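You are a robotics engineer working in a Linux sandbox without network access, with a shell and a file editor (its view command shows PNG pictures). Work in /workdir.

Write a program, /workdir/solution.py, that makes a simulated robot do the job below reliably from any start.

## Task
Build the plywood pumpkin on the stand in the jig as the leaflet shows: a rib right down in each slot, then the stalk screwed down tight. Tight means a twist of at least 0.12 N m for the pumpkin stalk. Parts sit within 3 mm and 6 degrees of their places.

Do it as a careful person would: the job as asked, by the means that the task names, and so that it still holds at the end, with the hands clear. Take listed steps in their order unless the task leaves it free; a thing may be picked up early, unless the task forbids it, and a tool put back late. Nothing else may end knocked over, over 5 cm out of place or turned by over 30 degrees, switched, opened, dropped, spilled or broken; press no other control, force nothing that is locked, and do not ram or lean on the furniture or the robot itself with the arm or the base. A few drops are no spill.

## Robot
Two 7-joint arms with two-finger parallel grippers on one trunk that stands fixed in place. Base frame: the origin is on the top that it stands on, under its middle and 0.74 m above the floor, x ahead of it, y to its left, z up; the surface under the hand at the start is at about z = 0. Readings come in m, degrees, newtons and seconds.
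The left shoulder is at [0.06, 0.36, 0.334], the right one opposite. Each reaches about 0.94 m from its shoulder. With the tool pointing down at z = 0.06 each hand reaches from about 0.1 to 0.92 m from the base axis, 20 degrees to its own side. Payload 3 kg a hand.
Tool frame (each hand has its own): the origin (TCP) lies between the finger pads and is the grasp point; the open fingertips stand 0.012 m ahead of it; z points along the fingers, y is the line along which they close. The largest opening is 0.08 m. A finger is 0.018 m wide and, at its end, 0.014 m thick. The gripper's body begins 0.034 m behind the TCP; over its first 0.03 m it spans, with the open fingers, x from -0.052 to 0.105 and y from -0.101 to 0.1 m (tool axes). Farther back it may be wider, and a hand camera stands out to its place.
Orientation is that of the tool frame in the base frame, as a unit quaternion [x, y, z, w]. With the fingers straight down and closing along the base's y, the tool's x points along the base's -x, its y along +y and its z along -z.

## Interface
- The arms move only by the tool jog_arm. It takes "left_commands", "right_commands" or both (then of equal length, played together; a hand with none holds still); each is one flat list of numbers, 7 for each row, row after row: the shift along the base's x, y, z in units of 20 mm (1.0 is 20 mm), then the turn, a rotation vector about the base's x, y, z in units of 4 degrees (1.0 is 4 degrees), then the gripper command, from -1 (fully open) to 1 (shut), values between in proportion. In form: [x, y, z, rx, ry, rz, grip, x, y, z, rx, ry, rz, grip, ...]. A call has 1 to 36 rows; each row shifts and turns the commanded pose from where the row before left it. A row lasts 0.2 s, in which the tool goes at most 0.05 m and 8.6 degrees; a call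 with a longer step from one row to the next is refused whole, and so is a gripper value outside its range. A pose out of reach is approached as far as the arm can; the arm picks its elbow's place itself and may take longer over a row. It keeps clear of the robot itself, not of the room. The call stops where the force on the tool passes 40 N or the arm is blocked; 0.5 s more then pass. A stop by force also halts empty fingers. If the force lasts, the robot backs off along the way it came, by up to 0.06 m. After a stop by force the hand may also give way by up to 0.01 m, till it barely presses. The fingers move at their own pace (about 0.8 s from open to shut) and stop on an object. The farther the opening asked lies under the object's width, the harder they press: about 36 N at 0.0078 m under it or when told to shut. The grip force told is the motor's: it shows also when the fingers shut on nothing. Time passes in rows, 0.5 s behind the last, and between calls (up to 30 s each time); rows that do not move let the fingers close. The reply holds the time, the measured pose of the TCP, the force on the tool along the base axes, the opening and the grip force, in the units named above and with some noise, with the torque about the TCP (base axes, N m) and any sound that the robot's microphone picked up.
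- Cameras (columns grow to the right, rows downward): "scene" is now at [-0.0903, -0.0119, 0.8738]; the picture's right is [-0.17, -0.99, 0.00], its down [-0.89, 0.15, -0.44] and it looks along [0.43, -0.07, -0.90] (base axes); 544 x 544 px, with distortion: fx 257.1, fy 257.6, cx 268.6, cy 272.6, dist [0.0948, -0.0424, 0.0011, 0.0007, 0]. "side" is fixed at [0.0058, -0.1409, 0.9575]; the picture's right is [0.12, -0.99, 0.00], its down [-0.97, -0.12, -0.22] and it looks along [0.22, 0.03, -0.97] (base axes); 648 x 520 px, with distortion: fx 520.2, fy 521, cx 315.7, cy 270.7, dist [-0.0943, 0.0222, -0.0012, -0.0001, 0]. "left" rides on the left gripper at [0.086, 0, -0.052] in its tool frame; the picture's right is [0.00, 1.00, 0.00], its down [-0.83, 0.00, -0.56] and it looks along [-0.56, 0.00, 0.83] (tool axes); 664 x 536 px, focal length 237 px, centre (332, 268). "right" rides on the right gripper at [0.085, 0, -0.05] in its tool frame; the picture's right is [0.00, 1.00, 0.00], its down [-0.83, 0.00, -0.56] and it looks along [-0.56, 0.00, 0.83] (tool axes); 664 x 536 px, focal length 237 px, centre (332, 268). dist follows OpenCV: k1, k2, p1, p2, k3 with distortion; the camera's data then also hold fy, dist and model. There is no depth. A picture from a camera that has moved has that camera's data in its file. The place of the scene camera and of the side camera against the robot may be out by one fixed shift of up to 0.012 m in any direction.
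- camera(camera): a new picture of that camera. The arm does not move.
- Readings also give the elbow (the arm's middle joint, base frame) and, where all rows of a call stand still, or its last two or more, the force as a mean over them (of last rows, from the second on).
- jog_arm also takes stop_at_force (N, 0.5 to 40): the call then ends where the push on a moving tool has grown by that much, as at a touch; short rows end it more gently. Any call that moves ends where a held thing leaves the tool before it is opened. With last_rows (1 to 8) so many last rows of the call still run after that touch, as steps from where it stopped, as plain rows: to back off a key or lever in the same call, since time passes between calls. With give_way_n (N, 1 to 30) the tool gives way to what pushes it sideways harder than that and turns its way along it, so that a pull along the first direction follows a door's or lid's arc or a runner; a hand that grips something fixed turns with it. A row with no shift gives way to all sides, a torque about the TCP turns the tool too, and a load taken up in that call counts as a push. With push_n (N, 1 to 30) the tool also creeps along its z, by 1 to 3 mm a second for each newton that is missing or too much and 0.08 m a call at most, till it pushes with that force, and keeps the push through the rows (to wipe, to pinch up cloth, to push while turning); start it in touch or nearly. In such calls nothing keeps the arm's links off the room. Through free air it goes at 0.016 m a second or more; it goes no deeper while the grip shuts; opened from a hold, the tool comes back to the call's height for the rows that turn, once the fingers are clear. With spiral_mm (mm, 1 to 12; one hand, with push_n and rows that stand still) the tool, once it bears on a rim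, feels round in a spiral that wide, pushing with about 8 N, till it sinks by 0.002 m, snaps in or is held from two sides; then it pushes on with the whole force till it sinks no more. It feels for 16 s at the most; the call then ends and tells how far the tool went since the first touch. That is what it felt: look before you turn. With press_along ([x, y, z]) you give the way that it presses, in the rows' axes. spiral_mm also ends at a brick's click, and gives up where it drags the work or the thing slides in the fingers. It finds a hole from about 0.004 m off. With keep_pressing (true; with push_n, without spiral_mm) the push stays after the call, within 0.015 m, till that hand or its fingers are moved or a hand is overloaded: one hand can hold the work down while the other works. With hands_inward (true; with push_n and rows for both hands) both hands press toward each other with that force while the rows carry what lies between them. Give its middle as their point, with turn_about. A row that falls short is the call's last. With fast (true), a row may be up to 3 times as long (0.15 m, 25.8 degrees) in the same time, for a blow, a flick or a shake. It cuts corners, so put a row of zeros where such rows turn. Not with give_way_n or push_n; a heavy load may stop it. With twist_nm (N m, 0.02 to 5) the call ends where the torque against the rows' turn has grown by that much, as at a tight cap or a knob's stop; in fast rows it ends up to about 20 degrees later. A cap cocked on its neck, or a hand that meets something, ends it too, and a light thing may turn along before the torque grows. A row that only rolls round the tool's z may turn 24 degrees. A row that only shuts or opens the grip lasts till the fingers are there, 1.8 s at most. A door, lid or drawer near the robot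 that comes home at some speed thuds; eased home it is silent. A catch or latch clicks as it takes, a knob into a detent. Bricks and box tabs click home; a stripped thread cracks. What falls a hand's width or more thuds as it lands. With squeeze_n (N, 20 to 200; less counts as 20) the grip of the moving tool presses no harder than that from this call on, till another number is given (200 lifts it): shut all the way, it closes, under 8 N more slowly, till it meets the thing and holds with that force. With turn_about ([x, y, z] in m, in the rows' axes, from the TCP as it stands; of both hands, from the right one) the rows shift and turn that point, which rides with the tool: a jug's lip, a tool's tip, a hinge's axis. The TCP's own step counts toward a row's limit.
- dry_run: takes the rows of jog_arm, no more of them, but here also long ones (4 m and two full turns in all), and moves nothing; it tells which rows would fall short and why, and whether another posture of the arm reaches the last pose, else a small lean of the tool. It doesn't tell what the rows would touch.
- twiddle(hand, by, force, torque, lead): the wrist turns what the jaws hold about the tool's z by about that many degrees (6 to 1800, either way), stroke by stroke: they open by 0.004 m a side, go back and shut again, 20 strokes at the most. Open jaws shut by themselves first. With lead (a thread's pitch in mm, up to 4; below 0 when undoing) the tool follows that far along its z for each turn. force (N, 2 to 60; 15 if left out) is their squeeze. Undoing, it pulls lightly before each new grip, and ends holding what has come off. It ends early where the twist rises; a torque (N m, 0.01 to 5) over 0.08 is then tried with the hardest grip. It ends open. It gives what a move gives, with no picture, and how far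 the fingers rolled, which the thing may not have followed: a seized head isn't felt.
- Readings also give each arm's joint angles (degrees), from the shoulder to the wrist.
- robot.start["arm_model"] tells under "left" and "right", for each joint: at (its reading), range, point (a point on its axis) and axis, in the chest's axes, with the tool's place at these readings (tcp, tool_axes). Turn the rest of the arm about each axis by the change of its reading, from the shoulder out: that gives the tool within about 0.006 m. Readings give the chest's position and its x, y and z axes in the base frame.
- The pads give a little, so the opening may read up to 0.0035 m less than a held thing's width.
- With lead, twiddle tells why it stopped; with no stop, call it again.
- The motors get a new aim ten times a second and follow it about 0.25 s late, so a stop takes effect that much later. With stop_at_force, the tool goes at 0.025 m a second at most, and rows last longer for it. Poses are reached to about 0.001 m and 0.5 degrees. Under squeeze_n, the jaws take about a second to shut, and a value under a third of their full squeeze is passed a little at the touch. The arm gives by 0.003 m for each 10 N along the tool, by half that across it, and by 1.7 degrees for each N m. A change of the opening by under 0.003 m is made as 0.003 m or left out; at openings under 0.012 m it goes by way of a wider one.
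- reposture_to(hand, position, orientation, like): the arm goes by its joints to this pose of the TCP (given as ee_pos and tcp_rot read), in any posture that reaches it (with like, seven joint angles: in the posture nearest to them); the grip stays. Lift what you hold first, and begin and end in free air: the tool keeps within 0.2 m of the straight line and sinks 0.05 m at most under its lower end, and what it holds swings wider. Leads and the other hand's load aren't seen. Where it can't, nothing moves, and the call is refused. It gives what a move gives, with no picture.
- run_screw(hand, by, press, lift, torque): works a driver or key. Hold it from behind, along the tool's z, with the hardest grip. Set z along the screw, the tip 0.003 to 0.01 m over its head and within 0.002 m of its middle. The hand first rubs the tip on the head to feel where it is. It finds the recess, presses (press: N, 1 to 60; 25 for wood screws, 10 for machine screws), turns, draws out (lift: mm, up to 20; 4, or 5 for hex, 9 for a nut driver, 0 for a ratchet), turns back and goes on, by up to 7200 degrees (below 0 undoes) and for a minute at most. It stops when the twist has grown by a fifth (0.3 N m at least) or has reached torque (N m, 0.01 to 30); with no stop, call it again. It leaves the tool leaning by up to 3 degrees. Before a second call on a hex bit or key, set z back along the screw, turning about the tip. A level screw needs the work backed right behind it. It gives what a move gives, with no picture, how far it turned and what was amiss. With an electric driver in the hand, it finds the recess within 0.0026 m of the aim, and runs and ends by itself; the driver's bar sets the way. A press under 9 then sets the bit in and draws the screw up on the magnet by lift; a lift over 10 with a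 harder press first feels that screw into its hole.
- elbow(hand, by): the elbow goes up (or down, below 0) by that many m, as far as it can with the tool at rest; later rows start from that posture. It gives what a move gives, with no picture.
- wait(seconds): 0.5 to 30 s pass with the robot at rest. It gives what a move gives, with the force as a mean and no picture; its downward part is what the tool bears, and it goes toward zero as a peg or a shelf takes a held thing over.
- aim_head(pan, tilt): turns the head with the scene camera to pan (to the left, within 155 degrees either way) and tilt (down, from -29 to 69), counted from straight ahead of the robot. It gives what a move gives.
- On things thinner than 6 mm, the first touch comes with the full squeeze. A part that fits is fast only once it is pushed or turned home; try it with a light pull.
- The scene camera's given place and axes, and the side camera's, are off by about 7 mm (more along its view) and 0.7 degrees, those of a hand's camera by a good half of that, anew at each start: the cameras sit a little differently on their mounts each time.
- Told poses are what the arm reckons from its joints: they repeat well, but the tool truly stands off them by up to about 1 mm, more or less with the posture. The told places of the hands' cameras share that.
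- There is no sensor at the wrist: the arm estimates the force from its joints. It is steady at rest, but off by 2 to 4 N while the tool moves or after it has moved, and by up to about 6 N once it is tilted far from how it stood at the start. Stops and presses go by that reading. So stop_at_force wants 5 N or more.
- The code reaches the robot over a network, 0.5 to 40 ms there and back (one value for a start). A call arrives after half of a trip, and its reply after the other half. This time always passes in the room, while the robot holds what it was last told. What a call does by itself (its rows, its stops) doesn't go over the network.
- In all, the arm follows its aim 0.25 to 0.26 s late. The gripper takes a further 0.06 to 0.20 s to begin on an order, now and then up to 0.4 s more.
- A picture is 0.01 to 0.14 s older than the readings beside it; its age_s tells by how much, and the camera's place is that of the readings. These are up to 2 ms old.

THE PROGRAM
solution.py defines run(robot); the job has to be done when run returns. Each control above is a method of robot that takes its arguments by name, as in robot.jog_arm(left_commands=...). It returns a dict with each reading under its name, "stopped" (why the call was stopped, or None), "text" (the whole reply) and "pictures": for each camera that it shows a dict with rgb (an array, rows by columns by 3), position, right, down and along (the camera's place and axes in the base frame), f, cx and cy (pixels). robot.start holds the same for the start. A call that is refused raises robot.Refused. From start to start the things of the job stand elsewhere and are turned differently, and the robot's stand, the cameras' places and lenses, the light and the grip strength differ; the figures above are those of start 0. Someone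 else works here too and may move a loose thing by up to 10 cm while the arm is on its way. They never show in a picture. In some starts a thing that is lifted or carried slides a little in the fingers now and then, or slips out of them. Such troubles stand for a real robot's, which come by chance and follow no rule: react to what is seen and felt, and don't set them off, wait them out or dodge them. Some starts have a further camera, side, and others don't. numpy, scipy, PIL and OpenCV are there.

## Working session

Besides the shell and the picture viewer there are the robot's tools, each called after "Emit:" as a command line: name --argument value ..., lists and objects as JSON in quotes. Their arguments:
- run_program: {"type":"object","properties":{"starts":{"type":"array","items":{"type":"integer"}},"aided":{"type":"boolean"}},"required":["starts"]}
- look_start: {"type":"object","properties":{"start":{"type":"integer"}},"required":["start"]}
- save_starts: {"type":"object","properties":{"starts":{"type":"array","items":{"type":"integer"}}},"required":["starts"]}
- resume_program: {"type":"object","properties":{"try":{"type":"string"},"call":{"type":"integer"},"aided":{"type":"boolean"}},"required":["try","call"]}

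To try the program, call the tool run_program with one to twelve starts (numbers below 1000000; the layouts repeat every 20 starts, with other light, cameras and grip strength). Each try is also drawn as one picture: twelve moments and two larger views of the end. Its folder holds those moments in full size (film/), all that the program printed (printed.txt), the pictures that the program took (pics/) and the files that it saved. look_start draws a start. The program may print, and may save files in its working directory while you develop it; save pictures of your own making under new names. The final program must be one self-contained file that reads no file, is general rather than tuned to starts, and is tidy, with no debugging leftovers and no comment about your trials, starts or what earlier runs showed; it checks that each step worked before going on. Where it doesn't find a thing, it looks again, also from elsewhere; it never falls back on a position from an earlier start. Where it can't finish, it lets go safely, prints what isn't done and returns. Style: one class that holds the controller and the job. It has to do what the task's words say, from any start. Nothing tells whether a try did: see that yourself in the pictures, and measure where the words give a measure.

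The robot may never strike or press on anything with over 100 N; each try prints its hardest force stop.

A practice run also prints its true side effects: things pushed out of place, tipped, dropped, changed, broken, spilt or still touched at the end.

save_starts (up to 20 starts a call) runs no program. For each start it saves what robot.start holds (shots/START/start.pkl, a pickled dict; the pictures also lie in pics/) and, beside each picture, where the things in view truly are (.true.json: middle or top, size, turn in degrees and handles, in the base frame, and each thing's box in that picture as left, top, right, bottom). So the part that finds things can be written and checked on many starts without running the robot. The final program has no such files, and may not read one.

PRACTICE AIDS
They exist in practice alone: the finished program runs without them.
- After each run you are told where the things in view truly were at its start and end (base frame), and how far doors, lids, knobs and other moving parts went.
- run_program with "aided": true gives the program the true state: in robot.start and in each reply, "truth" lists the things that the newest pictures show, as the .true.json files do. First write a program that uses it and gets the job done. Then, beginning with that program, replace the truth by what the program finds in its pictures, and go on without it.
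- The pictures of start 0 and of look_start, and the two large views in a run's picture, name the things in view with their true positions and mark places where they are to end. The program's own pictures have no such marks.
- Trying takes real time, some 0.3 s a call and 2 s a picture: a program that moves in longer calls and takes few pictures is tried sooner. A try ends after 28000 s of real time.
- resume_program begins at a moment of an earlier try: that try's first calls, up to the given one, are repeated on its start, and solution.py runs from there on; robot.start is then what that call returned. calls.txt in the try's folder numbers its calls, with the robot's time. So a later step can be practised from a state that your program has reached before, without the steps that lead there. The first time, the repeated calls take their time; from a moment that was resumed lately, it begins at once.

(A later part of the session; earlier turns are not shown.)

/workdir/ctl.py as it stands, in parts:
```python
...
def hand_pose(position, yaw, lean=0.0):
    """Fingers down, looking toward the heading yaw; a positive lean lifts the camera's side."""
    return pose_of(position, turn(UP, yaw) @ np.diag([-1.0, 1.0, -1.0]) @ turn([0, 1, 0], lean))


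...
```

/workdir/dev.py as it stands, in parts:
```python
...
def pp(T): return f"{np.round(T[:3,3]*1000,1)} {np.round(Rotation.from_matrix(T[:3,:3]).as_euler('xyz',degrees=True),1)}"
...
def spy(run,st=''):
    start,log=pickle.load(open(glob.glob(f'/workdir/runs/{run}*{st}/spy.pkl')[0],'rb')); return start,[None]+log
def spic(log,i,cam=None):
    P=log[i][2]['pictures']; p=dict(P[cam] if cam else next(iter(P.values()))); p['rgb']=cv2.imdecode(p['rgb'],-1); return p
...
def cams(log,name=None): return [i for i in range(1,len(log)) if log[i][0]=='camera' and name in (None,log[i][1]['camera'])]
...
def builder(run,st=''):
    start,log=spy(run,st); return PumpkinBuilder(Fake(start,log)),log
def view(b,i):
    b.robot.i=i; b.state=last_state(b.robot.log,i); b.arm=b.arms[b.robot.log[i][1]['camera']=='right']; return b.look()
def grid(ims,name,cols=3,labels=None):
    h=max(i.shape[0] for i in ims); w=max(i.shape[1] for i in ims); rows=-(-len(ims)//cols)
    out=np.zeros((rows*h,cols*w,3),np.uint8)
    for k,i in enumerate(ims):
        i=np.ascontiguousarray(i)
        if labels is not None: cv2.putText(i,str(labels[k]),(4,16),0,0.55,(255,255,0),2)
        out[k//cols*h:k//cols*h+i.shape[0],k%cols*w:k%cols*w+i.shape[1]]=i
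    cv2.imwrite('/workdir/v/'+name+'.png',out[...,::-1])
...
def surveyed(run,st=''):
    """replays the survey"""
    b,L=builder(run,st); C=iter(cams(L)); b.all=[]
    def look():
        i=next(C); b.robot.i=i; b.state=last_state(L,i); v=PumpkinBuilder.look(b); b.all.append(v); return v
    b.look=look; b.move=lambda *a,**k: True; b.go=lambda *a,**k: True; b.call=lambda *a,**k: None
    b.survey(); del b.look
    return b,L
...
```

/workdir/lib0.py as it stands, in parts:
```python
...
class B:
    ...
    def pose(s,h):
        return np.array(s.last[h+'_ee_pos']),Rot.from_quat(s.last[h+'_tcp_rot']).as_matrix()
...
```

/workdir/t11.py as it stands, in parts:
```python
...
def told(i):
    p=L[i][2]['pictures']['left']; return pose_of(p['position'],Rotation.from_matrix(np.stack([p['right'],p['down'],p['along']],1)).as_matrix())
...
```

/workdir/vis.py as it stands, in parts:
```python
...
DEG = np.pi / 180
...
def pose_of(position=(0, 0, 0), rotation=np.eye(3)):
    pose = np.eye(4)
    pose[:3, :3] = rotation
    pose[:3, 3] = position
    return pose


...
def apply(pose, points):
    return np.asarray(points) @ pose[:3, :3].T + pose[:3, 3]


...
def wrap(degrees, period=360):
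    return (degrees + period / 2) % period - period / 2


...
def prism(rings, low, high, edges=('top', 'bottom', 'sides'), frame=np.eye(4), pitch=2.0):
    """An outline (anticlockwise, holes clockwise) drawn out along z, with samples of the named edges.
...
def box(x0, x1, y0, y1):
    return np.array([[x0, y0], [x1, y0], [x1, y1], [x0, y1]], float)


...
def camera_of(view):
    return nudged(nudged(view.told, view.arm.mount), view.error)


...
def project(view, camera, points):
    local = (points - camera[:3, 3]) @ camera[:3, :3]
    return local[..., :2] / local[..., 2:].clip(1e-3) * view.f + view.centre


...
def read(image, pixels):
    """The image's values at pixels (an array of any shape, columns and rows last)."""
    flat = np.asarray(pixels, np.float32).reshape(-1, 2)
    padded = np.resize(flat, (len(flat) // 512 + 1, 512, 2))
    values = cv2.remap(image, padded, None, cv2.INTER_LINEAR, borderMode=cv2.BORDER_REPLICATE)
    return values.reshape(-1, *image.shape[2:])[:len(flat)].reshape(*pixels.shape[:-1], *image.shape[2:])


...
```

View /workdir/v/a.png

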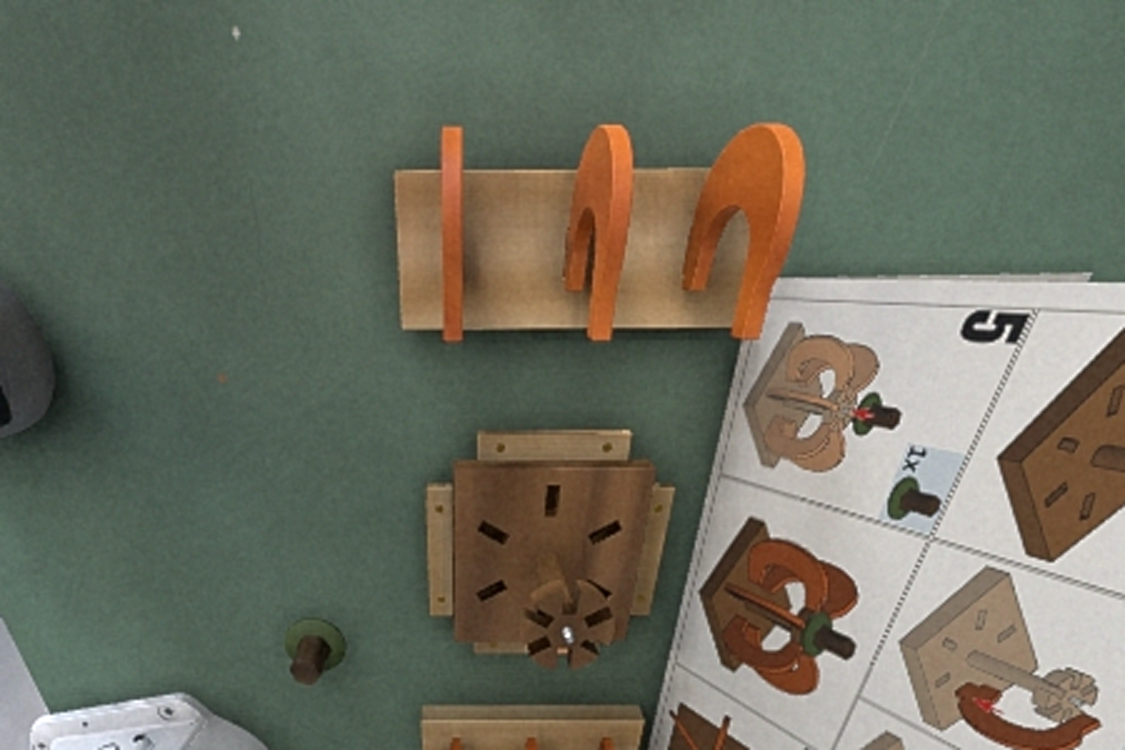

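```bash
cd /workdir && cat > t14.py <<'E'
from dev import *
b,L=builder('011','start4')
C=cams(L)
ims=[(255*(spic(L,i)['rgb'][:445]/255*1.3).clip(0,1)).astype(np.uint8) for i in C[1:10]]
grid(ims,'a',3,C[1:10])
E
python t14.py; ls v | head -50
```

```text
a.png
l0.png
s.png
s2.png
s3.png
scene_all.png
side_all.png
```

View /workdir/v/a.png

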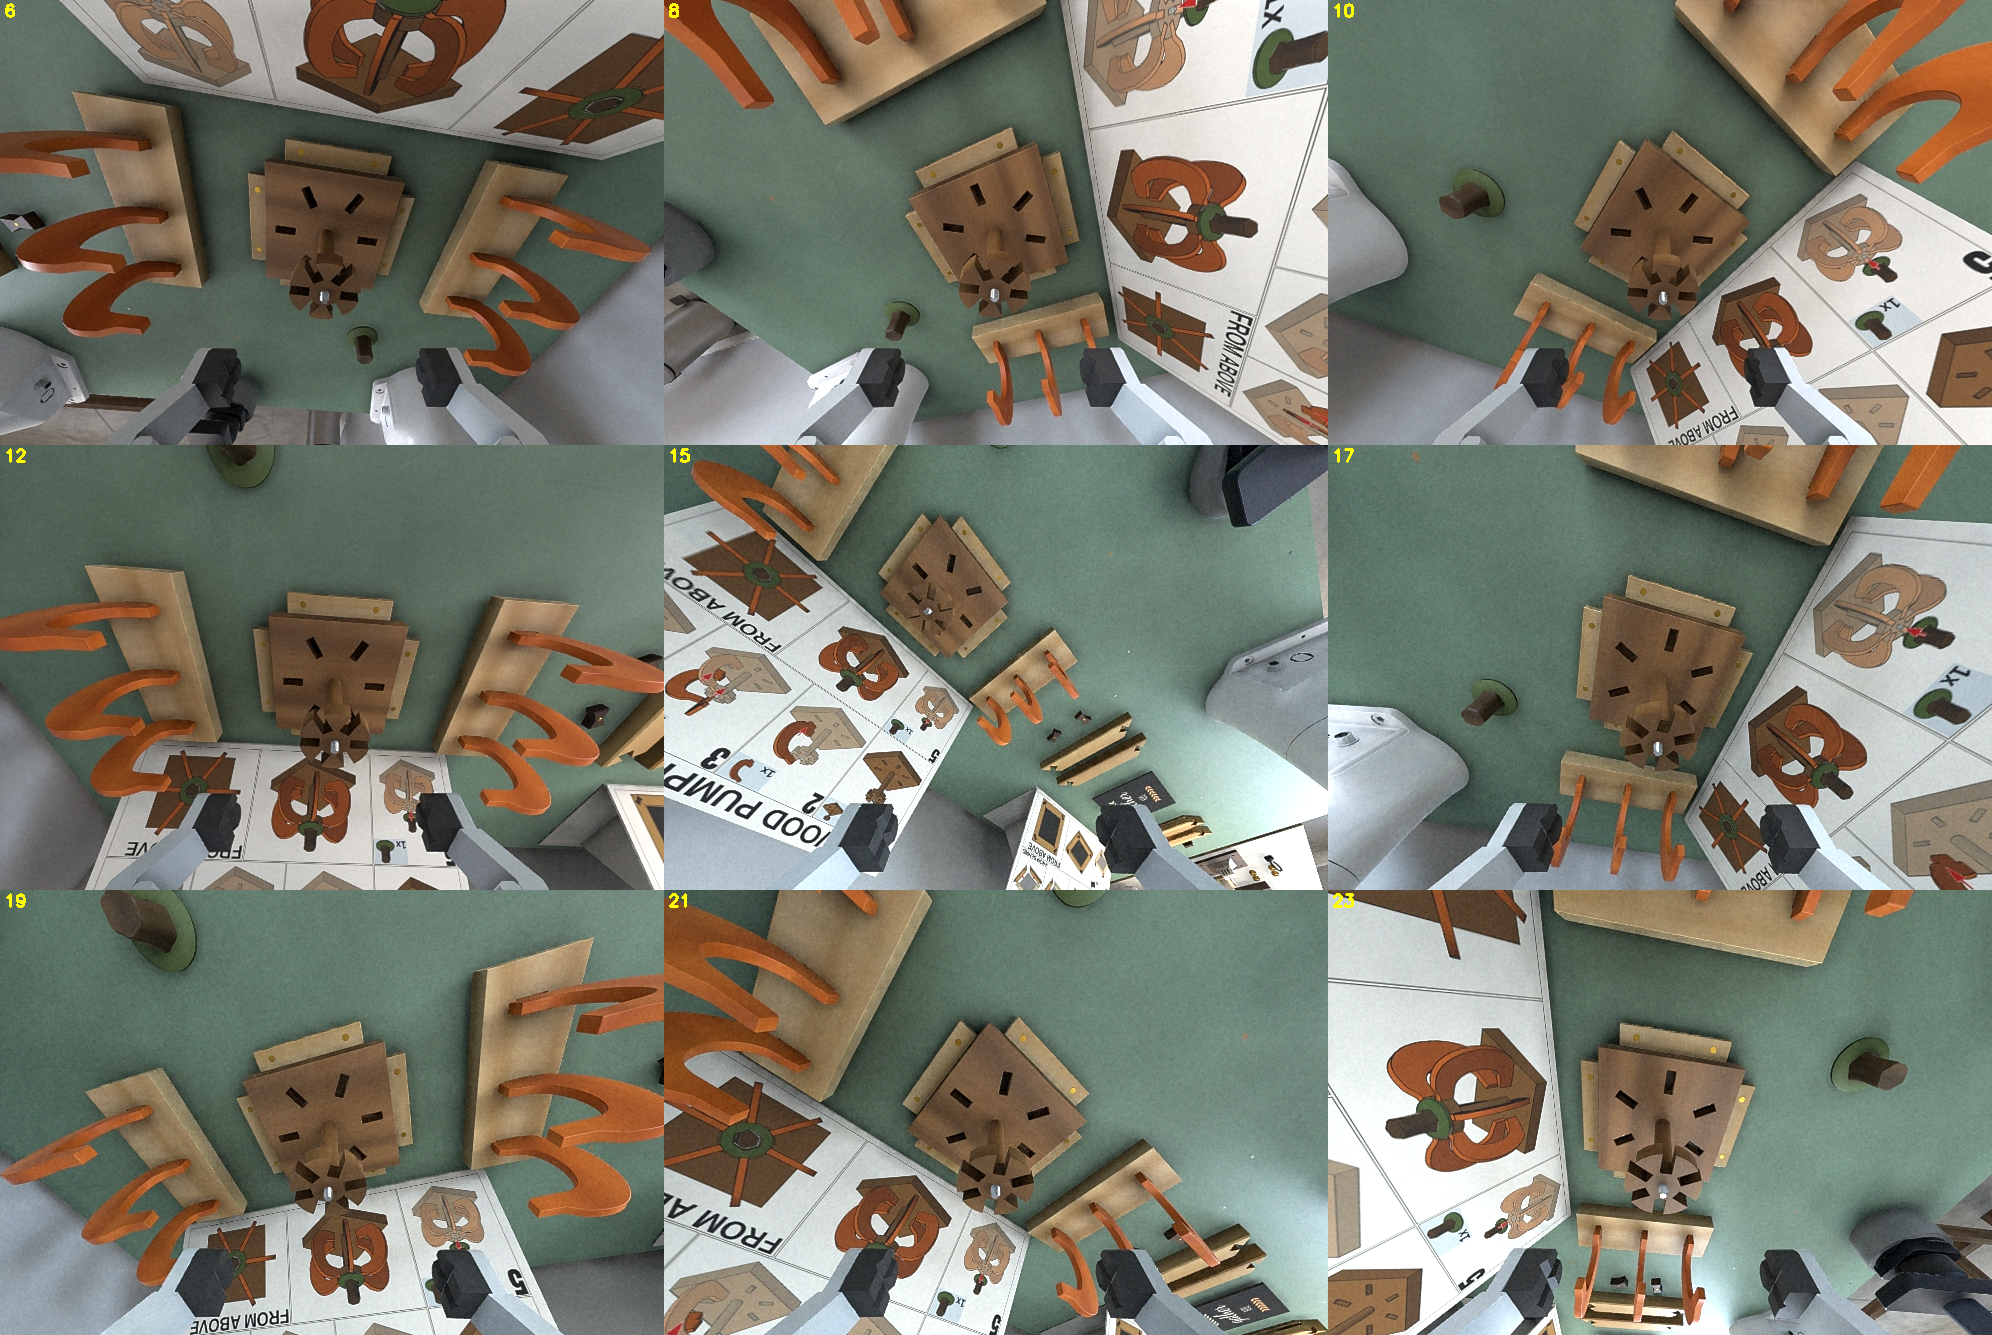

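```bash
cd /workdir
cat > t15.py <<'E'
from dev import *
s,L=spy('011','start4')
m=s['arm_model']
print(type(m), m.keys())
for h in ('left','right'):
    print(h, type(m[h])); 
    for k,v in m[h].items(): print(' ',k,np.round(np.array(v),3).tolist())
print([k for k in s if k not in ('pictures','arm_model','truth','text')])
print(s['text'][-600:])
for i in range(1,len(L)):
    if L[i][0]=='dry_run' and 'every row' not in L[i][2]['text']: print(L[i][2]['text'][:500]); print(L[i][2].keys()); break
s,L=spy('011','start8')
for i in range(len(L)-1,0,-1):
    if L[i][0]=='dry_run' and 'every row' not in L[i][2]['text']: print(L[i][2]['text'][:900]); break
E
python t15.py
```

```text
<class 'dict'> dict_keys(['left', 'right'])
left <class 'dict'>
  at [30.1, 32.07, 0.09, 84.43, -0.06, 63.45, 30.18]
  range [[-164.0, 164.0], [-99.0, 99.0], [-164.0, 164.0], [6.0, 174.0], [-164.0, 164.0], [-33.0, 179.0], [-209.0, 119.0]]
  point [[0.06, 0.36, 0.0], [0.06, 0.36, 0.0], [0.205, 0.276, 0.268], [0.266, 0.241, 0.224], [0.594, 0.049, 0.126], [0.594, 0.049, 0.126], [0.671, 0.005, 0.02]]
  axis [[0.0, 0.0, -1.0], [0.501, 0.865, 0.0], [-0.459, 0.266, -0.847], [0.503, 0.864, -0.001], [-0.774, 0.45, 0.446], [0.503, 0.864, 0.0], [-0.001, 0.0, 1.0]]Traceback (most recent call last):
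    return bound(*args, **kwds)
numpy._core._exceptions._UFuncOutputCastingError: Cannot cast ufunc 'multiply' output from dtype('float64') to dtype('bool') with casting rule 'same_kind'

During handling of the above exception, another exception occurred:

Traceback (most recent call last):
  File "/workdir/t15.py", line 7, in <module>
    for k,v in m[h].items(): print(' ',k,np.round(np.array(v),3).tolist())
                                         ~~~~~~~~^^^^^^^^^^^^^^^
numpy._core._exceptions._UFuncOutputCastingError: Cannot cast ufunc 'multiply' output from dtype('float64') to dtype('bool') with casting rule 'same_kind'
```

```bash
cd /workdir && sed -i "s/np.round(np.array(v),3).tolist()/v/" t15.py && python t15.py | cut -c1-900 | tail -n +6
```

```text
  axis [[0.0, 0.0, -1.0], [0.5015, 0.8651, 0.0], [-0.4593, 0.2663, -0.8474], [0.5026, 0.8645, -0.0008], [-0.7735, 0.4501, 0.4462], [0.5031, 0.8643, 0.0002], [-0.0008, 0.0002, 1.0]]
  slides [False, False, False, False, False, False, False]
  tcp [0.6707, 0.0051, -0.0804]
  tool_axes [[-1.0, 0.0003, -0.0008], [0.0004, 1.0, -0.0002], [0.0008, -0.0002, -1.0]]
right <class 'dict'>
  at [-6.76, -19.28, 1.66, 142.74, 0.67, 56.55, -5.45]
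  range [[-164.0, 164.0], [-99.0, 99.0], [-164.0, 164.0], [6.0, 174.0], [-164.0, 164.0], [-33.0, 179.0], [-209.0, 119.0]]
  point [[0.06, -0.36, 0.0], [0.06, -0.36, 0.0], [-0.0436, -0.3477, 0.2983], [0.0339, -0.3545, 0.3255], [0.3982, -0.389, 0.1826], [0.3982, -0.389, 0.1826], [0.4857, -0.3975, 0.0756]]
  axis [[0.0, 0.0, 1.0], [0.1177, 0.993, 0.0], [-0.3279, 0.0389, 0.9439], [0.0905, 0.9959, -0.0096], [0.8304, -0.0807, -0.5513], [0.0969, 0.9953, 0.0001], [-0.0002, 0.0002, -1.0]]
  slides [False, False, False, False, False, False, False]
  tcp [0.4857, -0.3975, -0.0244]
  tool_axes [[-1.0, 0.0018, 0.0002], [0.0018, 1.0, 0.0002], [-0.0002, 0.0002, -1.0]]
['stopped', 't', 'left_ee_pos', 'left_tcp_rot', 'left_contact_force', 'left_torque', 'left_gripper_width', 'left_grip_force', 'left_joint angles', 'left_elbow', 'right_ee_pos', 'right_tcp_rot', 'right_contact_force', 'right_torque', 'right_gripper_width', 'right_grip_force', 'right_joint angles', 'right_elbow', 'chest position', 'chest axes', 'head pan, tilt']
eft_torque: [0.0, 0.0, 0.0]
left_gripper_width: 0.0799
left_grip_force: 0.0
left_joint angles: [30.1, 32.1, 0.1, 84.4, -0.1, 63.5, 30.2]
left_elbow: [0.2661, 0.241, 0.5579]
right_ee_pos: [0.4857, -0.3975, 0.3094]
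right_tcp_rot: [0.001, 1.0, 0.0, 0.0]
right_contact_force: [0.0, 0.0, 0.0]
right_torque: [0.0, 0.0, 0.0]
right_gripper_width: 0.0799
right_grip_force: 0.0
right_joint angles: [-6.8, -19.3, 1.7, 142.7, 0.7, 56.6, -5.5]
right_elbow: [0.034, -0.355, 0.6601]
chest position: [-0.0, 0.0001, 0.3338]
chest axes: [[1.0, 0.0, 0.0], [0.0, 1.0, 0.0], [0.0, 0.0, 1.0]]
head pan, tilt: [-12.3, 63.0]
right hand would fall short: row 2, 3, 4, 5, 6, 7 (row 2: joint 2, 4 at its end (1 is at the shoulder); short by 0.103 m and 14.0 degrees; another posture of the arm reaches the last pose)
```

```bash
cd /workdir && cat > kin.py <<'E'


# ---------------------------------------------------------------- the arms

SWIVELS = np.array([0, 20, 40, 65, -25, -55])


def make_arm(start, name):
    """What is known of an arm: its joints, how its camera sits, and what its fingers were last told."""
    model, chest = start['arm_model'][name], np.array(start['chest position'])
    points = np.array(model['point']) + chest
    return Record(name=name, side=np.sign(points[0, 1]), at=np.array(model['at']), limits=np.array(model['range']).T,
                  points=points, axes=np.array(model['axis']), shoulder=points[0],
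                  tool=pose_of(model['tcp'] + chest, np.array(model['tool_axes']).T),
                  opening=0.08, held=None, white=None, eye=None, mount=np.zeros(6), skew=np.zeros(3), sightings=[])


def arm_frames(arm, postures):
    """For each posture (seven angles): a point on each joint's axis, the axes, and the tool's pose."""
    frames, points, axes = np.tile(np.eye(4), (len(postures), 1, 1)), [], []
    for point, axis, angles in zip(arm.points, arm.axes, (postures - arm.at).T):
        points.append(frames[:, :3, :3] @ point + frames[:, :3, 3])
        axes.append(frames[:, :3, :3] @ axis)
        step = np.tile(np.eye(4), (len(postures), 1, 1))
        step[:, :3, :3] = Rotation.from_rotvec(np.outer(angles * DEG, axis)).as_matrix()
        step[:, :3, 3] = point - step[:, :3, :3] @ point
        frames = frames @ step
    return np.stack(points, 1), np.stack(axes, 1), frames @ arm.tool


def solve_arm(arm, goals, swivels=SWIVELS):
    """Postures for the goals, one for each angle of the third joint, and how strained each is (inf: out of reach)."""
    shape, free = (len(goals), len(swivels)), [0, 1, 3, 4, 5, 6]
    goals = np.repeat(goals, len(swivels), 0)
    wrists = goals[:, :3, 3] - 0.21 * goals[:, :3, 2] - arm.shoulder
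    postures = np.tile([0, 25, 0, 110, 0, 50, 0.0], (len(goals), 1))
    postures[:, 2] = np.tile(swivels, shape[0])
    postures[:, 0] = -arm.side * np.arctan2(wrists[:, 1], wrists[:, 0]) / DEG + 0.8 * postures[:, 2]
    for attempt in range(24):
        points, axes, tools = arm_frames(arm, postures)
        turns = Rotation.from_matrix(goals[:, :3, :3] @ tools[:, :3, :3].transpose(0, 2, 1)).as_rotvec()
        if attempt == 0:
            postures[:, 6] += (turns * axes[:, 6]).sum(1) / DEG
            continue
        miss = np.c_[(goals - tools)[:, :3, 3], 0.3 * turns]
        slopes = np.concatenate([np.cross(axes, tools[:, None, :3, 3] - points), 0.3 * axes], 2)[:, free]
        step = np.linalg.solve(slopes @ slopes.transpose(0, 2, 1) + 2e-4 * np.eye(6), slopes @ miss[..., None])[..., 0]
        postures[:, free] += step / np.maximum(1, np.abs(step).max(1, keepdims=True) / 0.4) / DEG
    middle = arm.limits.mean(0)
    postures = wrap(postures - middle) + middle
    spare = np.minimum(postures - arm.limits[0] - [0, 0, 0, 18, 0, 0, 0], arm.limits[1] - postures)
    forearm = points[:, 3, None] + np.linspace(0, 1, 6)[:, None] * (points[:, 4] - points[:, 3])[:, None]
    from_trunk = np.linalg.norm(forearm[..., :2], axis=2).min(1)
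    strain = (((1 - spare / 20).clip(0) ** 2).sum(1) * 4 + np.abs(postures[:, 2] - 10) / 40
              + (np.abs(postures[:, 4]) - 60).clip(0) / 30 + (0.21 - from_trunk).clip(0) / 0.02
              + (np.abs(points[:, 3, 1]) - 0.39).clip(0) / 0.02)
    strain[(spare.min(1) < 2) | (np.linalg.norm(miss, axis=1) > 0.001) | (points[:, 3, 2] < points[:, 4, 2])] = np.inf
    return postures.reshape(*shape, 7), strain.reshape(shape)


def strain_at(arm, goals):
    return solve_arm(arm, np.array(goals))[1].min(1)
E
cat > t15.py <<'E'
from dev import *
exec(open('kin.py').read())
for run,st in (('011','start4'),('011','start8'),('011','start2'),('009','start19')):
    s,L=spy(run,st)
    for h in ('left','right'):
        arm=make_arm(s,h)
        R=[r for n,k,r in L[1:] if n=='jog_arm' and h+'_commands' in k]
        if not R: continue
        Q=np.array([r[h+'_joint angles'] for r in R]); T=np.array([pose_of(r[h+'_ee_pos'],Rotation.from_quat(r[h+'_tcp_rot']).as_matrix()) for r in R])
        F=arm_frames(arm,Q)[2]
        t0=time.time(); P,S=solve_arm(arm,T)
        print(run,st,h,len(R),'fk err',np.abs((F-T)[:,:3,3]).max().round(4),np.abs((F-T)[:,:3,:3]).max().round(4),'unsolved',np.isinf(S.min(1)).sum(),'t',round(time.time()-t0,2),'max strain',S.min(1)[np.isfinite(S.min(1))].max().round(1))
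        for i in np.where(np.isinf(S.min(1)))[0][:3]: print('   ',pp(T[i]),Q[i],P[i,1].round())
s,L=spy('011','start8')
for h in ('left','right'):
  arm=make_arm(s,h)
  for p,y in (((0.25,-0.33,0.1),-90),((0.25,-0.33,0.1),90),((0.43,-0.38,0.1),-90),((0.067,-0.179,0.03),-120),((0.26,-0.42,0.01),-90),((0.32,0.39*arm.side,0.7),0),((0.365,-0.135,0.15),-90),((0.3,-0.05,0.36),-45)):
    P,S=solve_arm(arm,hand_pose(p,y)[None]); i=S[0].argmin(); print(h,p,y,S[0].round(1),P[0,i].round(),arm_frames(arm,P[0,i][None])[0][0,3].round(2))
E
python t15.py
```

```text
011 start4 left 35 fk err 0.001 0.0026 unsolved 2 t 0.05 max strain 2.2
    [670.2   5.6 369.6] [180.   0. 180.] [29.9 28.9  0.3 72.4 -0.2 78.7 30.2] [ 16.  30.  20.  72. -10.  79.  35.]
    [319.5 390.8 559.8] [-179.9   -0.2  179.8] [ 46.9 -58.4 -23.9 124.8 -21.3 110.1  26.1] [-49. -55.  20. 125.  17. 107. -33.]
011 start4 right 39 fk err 0.0009 0.0031 unsolved 2 t 0.04 max strain 1.1
    [ 319.3 -390.6  560.1] [180.    0.1 179.9] [ -6.6 -49.   -0.1 126.6   0.  102.3  -6.5] [-50. -55.  20. 125.  17. 107. -32.]
    [ 319.5 -390.2  560.1] [ 179.9   -0.2 -180. ] [-11.  -48.8   2.2 126.3   1.7 102.7  -9.2] [-49. -55.  20. 125.  17. 107. -32.]
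011 start8 left 29 fk err 0.001 0.0026 unsolved 4 t 0.04 max strain 0.2
    [320.3 389.9 559.8] [-179.9   -0.2  179.9] [ 41.9 -56.5 -22.3 125.  -19.3 108.5  22.8] [-49. -55.  20. 125.  17. 107. -32.]
    [319.6 388.1 560.5] [179.8  -0.2 179.9] [ 38.  -55.2 -20.5 125.2 -17.7 107.7  20.4] [-49. -55.  20. 125.  17. 107. -32.]
    [319.8 390.1 559.2] [-179.5    0.1  179.9] [ 38.1 -55.8 -21.  125.5 -17.6 107.2  20.3] [-50. -55.  20. 126.  17. 107. -33.]
011 start8 right 38 fk err 0.0008 0.0032 unsolved 4 t 0.05 max strain 2.6
    [ 319.4 -390.4  561. ] [-180.     0.1 -179.9] [ -9.2 -49.    1.3 126.4   1.  102.4  -8.2] [-50. -55.  20. 125.  17. 107. -33.]
    [ 319.9 -390.   561. ] [ 179.9   -0.2 -179.9] [-26.2 -49.9   9.8 125.9   7.7 103.6 -18.1] [-49. -55.  20. 125.  17. 107. -32.]
    [ 319.9 -390.1  561. ] [-180.     0.5 -179.9] [-25.5 -50.2   9.4 126.3   7.6 103.  -17.8] [-50. -55.  20. 125.  17. 107. -33.]
011 start2 left 79 fk err 0.0009 0.0037 unsolved 1 t 0.08 max strain 2.4
    [319.5 390.5 560.1] [-179.5    0.2 -180. ] [ 45.5 -58.2 -23.4 125.  -20.7 109.3  25.4] [-50. -55.  20. 126.  18. 107. -33.]
011 start2 right 40 fk err 0.0009 0.003 unsolved 2 t 0.04 max strain 1.1
    [ 319.4 -390.4  560.5] [-179.7    0.2  179.7] [ -7.4 -49.    0.5 126.6   0.1 102.3  -6.8] [-49. -55.  20. 126.  17. 107. -32.]
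    [ 319.5 -390.3  560. ] [180.   0. 180.] [-13.1 -49.    3.3 126.4   2.6 102.6 -10.4] [-49. -55.  20. 125.  17. 107. -32.]
009 start19 left 89 fk err 0.0011 0.0033 unsolved 2 t 0.1 max strain 8.3
    [298.9  -0.7 162.2] [180.    0.  -89.8] [ -38.    33.3   90.1  146.4  -50.    46.  -178.1] [  37.   -2.   20.  150.    1.   32. -214.]
    [364.2  -0.4 162.9] [180.   -0.2 -89.9] [ -34.3   31.5   81.7  139.7  -46.3   45.4 -187.7] [  30.    4.   20.  143.   -2.   33. -219.]Traceback (most recent call last):
  File "/workdir/t15.py", line 12, in <module>
    print(run,st,h,len(R),'fk err',np.abs((F-T)[:,:3,3]).max().round(4),np.abs((F-T)[:,:3,:3]).max().round(4),'unsolved',np.isinf(S.min(1)).sum(),'t',round(time.time()-t0,2),'max strain',S.min(1)[np.isfinite(S.min(1))].max().round(1))
                                                                                                                                                                                           ~~~~~~~~~~~~~~~~~~~~~~~~~~~~~~~~~~~^^
    return umr_maximum(a, axis, None, out, keepdims, initial, where)
ValueError: zero-size array to reduction operation maximum which has no identity
```

```bash
cd /workdir && sed -i 's/(points\[:, 3, 2\] < points\[:, 4, 2\])/(points[:, 3, 2] < 0.3)/' kin.py && sed -i "s/,('009','start19'))/)/" t15.py && python t15.py
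```

```text
011 start4 left 35 fk err 0.001 0.0026 unsolved 0 t 0.04 max strain 2.2
011 start4 right 39 fk err 0.0009 0.0031 unsolved 0 t 0.04 max strain 1.1
011 start8 left 29 fk err 0.001 0.0026 unsolved 0 t 0.04 max strain 0.2
011 start8 right 38 fk err 0.0008 0.0032 unsolved 0 t 0.05 max strain 2.6
011 start2 left 79 fk err 0.0009 0.0037 unsolved 0 t 0.09 max strain 2.4
011 start2 right 40 fk err 0.0009 0.003 unsolved 0 t 0.04 max strain 1.1
left (0.25, -0.33, 0.1) -90 [ 3.   0.8  0.8  1.6  6.3 10.1] [ 44.  55.  40.  83. -39.  56.   4.] [0.23 0.12 0.47]
left (0.25, -0.33, 0.1) 90 [3.4 0.8 0.8 1.6 inf inf] [  44.   55.   40.   83.  -39.   56. -176.] [0.23 0.12 0.47]
left (0.43, -0.38, 0.1) -90 [inf inf inf inf inf inf] [ 63.  70.   0.  41.  -0.  68. -27.] [0.21 0.07 0.37]
left (0.067, -0.179, 0.03) -120 [ 7.5  5.3  4.   3.8 10.7  9.9] [ 23.  66.  65. 121. -79.  57.  15.] [0.31 0.17 0.43]
left (0.26, -0.42, 0.01) -90 [inf inf inf inf inf inf] [ 76.  88.   0.  21.  -0.  71. -14.] [0.14 0.05 0.26]
left (0.32, 0.39, 0.7) 0 [0.2 0.2 inf inf 8.1 inf] [ -7. -35.   0.  94.  -0. 121.  -7.] [-0.05  0.35  0.64]
left (0.365, -0.135, 0.15) -90 [0.2 0.2 0.8 1.4 1.3 5.6] [ 58.  20.   0. 121.  -0.  39. -32.] [0.16 0.2  0.6 ]
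left (0.3, -0.05, 0.36) -45 [0.2 0.2 1.1 8.6 0.9 2.3] [ 60. -14.   0. 130.  -0.  64.  15.] [0.06 0.36 0.66]
right (0.25, -0.33, 0.1) -90 [inf inf inf inf inf inf] [  9. -31.   0. 193.   0.  18.  99.] [-0.03 -0.37  0.65]
right (0.25, -0.33, 0.1) 90 [inf inf inf inf inf inf] [  9. -31.   0. 193.  -0.  18. -81.] [-0.03 -0.37  0.65]
right (0.43, -0.38, 0.1) -90 [0.8 0.8 1.3 1.9 1.4 2.2] [-23.   1.  20. 161.  -1.  17.  88.] [ 0.15 -0.37  0.65]
right (0.067, -0.179, 0.03) -120 [inf inf inf inf inf inf] [  88.   12.    0.  188.    0.  -20. -152.] [ 0.07 -0.21  0.63]
right (0.26, -0.42, 0.01) -90 [inf inf inf inf inf inf] [-17.  19.   0. 182.   0. -21.  73.] [ 0.24 -0.41  0.6 ]
right (0.32, -0.39, 0.7) 0 [0.2 0.2 inf inf 8.1 inf] [ -7. -35.   0.  94.   0. 121.  -7.] [-0.05 -0.35  0.64]
right (0.365, -0.135, 0.15) -90 [inf inf inf 2.1 inf inf] [-23. -16.  65. 159.  28.  31. 106.] [ 0.04 -0.27  0.65]
right (0.3, -0.05, 0.36) -45 [1.9 0.2 0.8 inf 5.8 inf] [ 30. -31.  20. 143.  11.  67.  88.] [-0.04 -0.38  0.65]
```

```bash
cd /workdir && cat > t16.py <<'E'
from dev import *
ims=[]
for run,st in (('011','start3'),('011','start4'),('011','start8'),('011','start2'),('009','start19'),('009','start1')):
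    b,L=builder(run,st); C=cams(L)
    for i in (C[0],C[5]):
        v=view(b,i)
        l=np.log(cv2.GaussianBlur(v.rgb,(0,0),1.5)+8)-v.arm.white
        gr,gb=l[...,1]-l[...,0],l[...,1]-l[...,2]
        m=gr>0.1
        print(run,st,i,np.percentile(gr[m],[10,50,90]).round(2),np.percentile(gb[m],[5,50,95]).round(2),np.percentile(l[...,1][m],[5,50,95]).round(2))
        t=(gr>0.09)&(gb>-0.04)&(gb<0.26)
        im=(v.rgb*1.2).clip(0,255); im[t]=im[t]*0.5+[100,0,100]
        ims.append(cv2.resize(im.astype(np.uint8),None,fx=0.6,fy=0.6,interpolation=cv2.INTER_AREA))
grid(ims,'a',4)
E
python t16.py
```

```text
011 start3 4 [0.14 0.15 0.17] [0.11 0.12 0.14] [-0.87 -0.62 -0.48]
011 start3 15 [0.12 0.14 0.16] [0.08 0.11 0.15] [-0.59 -0.21  0.02]
011 start4 4 [0.11 0.13 0.15] [0.14 0.16 0.18] [-0.94 -0.7  -0.54]
011 start4 15 [0.11 0.12 0.14] [0.11 0.14 0.18] [-0.85 -0.48 -0.31]
011 start8 4 [0.13 0.14 0.16] [0.11 0.12 0.14] [-0.72 -0.36 -0.1 ]
011 start8 15 [0.12 0.14 0.16] [0.08 0.13 0.15] [-0.57 -0.14  0.19]
011 start2 4 [0.1  0.12 0.13] [0.16 0.18 0.19] [-0.8  -0.55 -0.42]
011 start2 15 [0.1  0.11 0.13] [0.1  0.15 0.18] [-0.43 -0.05  0.14]
009 start19 4 [0.14 0.15 0.17] [0.13 0.14 0.16] [-0.73 -0.47 -0.36]
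009 start19 17 [0.13 0.15 0.17] [0.14 0.15 0.17] [-0.93 -0.65 -0.41]
009 start1 4 [0.13 0.14 0.16] [0.14 0.15 0.17] [-0.82 -0.59 -0.46]
009 start1 15 [0.12 0.14 0.16] [0.14 0.16 0.18] [-1.03 -0.78 -0.56]
```

View /workdir/v/a.png

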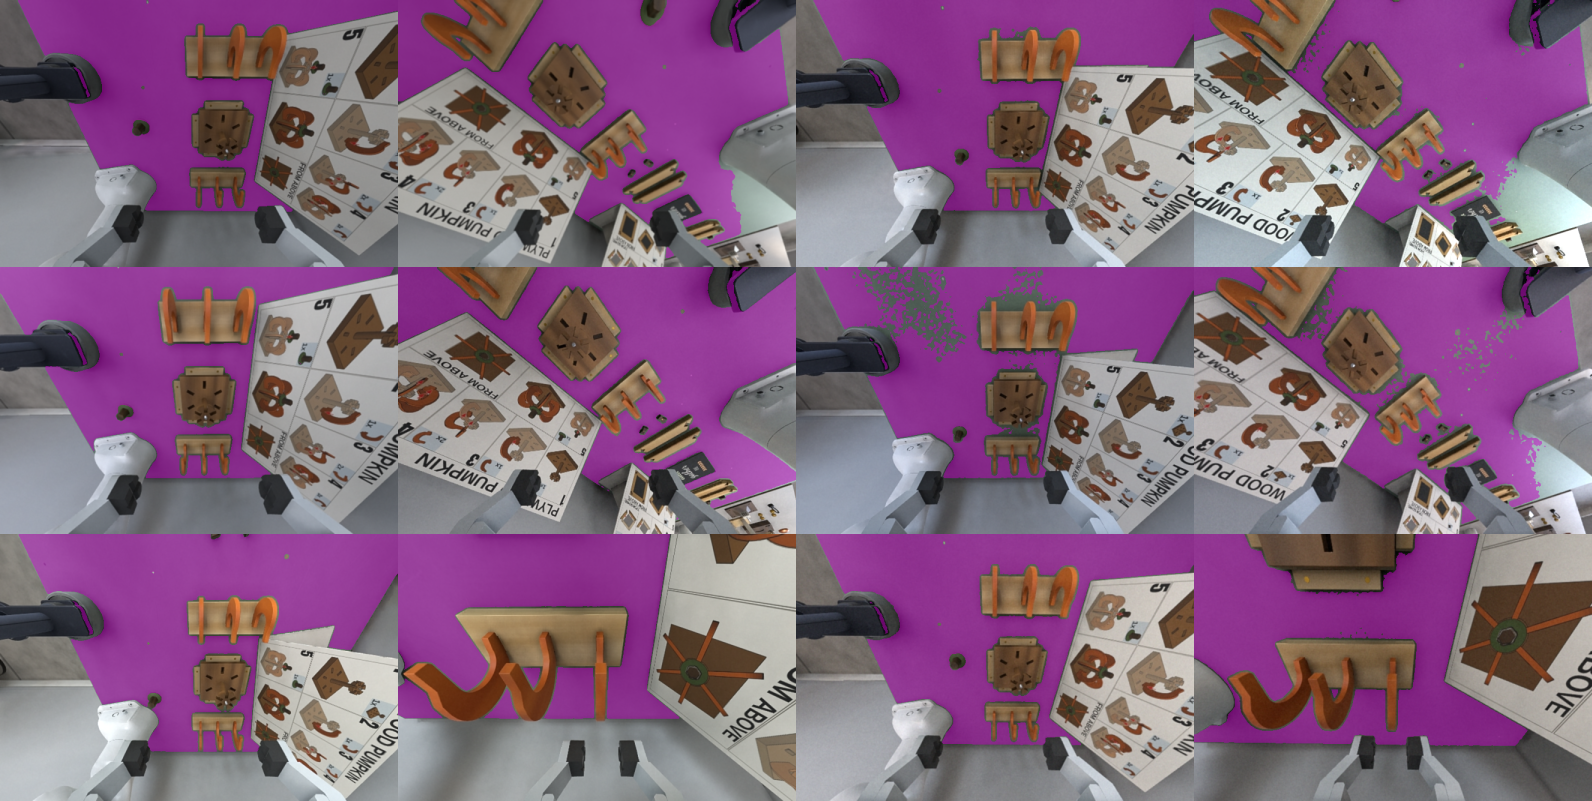

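```bash
cd /workdir && cat > t17.py <<'E'
from dev import *
b,L=surveyed('011','start4')
def outline(im,v,shape,pose,s):
    for so in shape:
        for face in so.corners:
            P=project(v,camera_of(v),apply(pose,face)); cv2.polylines(im,[np.rint(((P+0.5)*s-0.5)*8).astype(np.int32)],True,(0,255,255),1,cv2.LINE_AA,3)
RACK=[prism([box(4,84,-22,22)],0,20.5,[])]
JIG=[prism([box(-85,85,-50,50)],0,12,[]),prism([box(-50,50,-85,85)],0,12,[])]
ims=[]
for k in (1,4):
    v=b.all[k]; s=1.5; im=cv2.resize((v.rgb*1.3).clip(0,255).astype(np.uint8),None,fx=s,fy=s,interpolation=cv2.INTER_CUBIC)
    for r in b.racked: outline(im,v,RACK,r.pose,s)
    outline(im,v,JIG,b.stand.pose,s); ims.append(im[80:560])
grid(ims,'a',1)
E
python t17.py
```

```text
    survey [ 2.3 -4.1 -4.5] [-0.2 -0.1  0.1] [ 365.1 -134.9    0. ] [0.  0.  0.1] [0.93, 0.94, 0.96, 0.95, 0.95, 0.95, 0.96] [ 185.1 -216.5    0.1] [ 0.  -0.1 -7.7]
    survey [-0.3 -3.1  8.5] [ 0.3 -0.  -0.3] [ 365.3 -135.2    0. ] [ 0.   0.  -0.1] [0.94, 0.96, 0.91, 0.91, 0.96, 0.94, 0.95]
```

View /workdir/v/a.png

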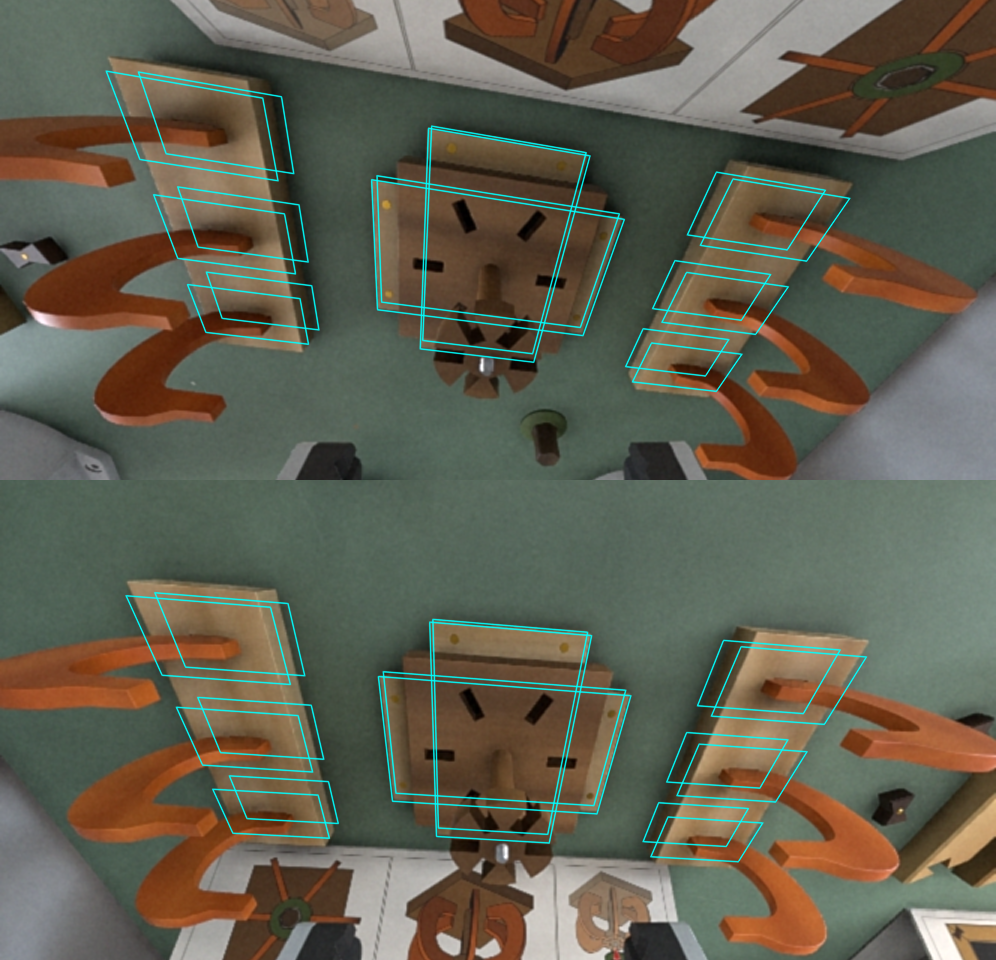

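```bash
cd /workdir && cp ctl.py old_ctl2.py && cp vis.py old_vis2.py
ls kin.py t17.py
```

```text
kin.py
t17.py
```

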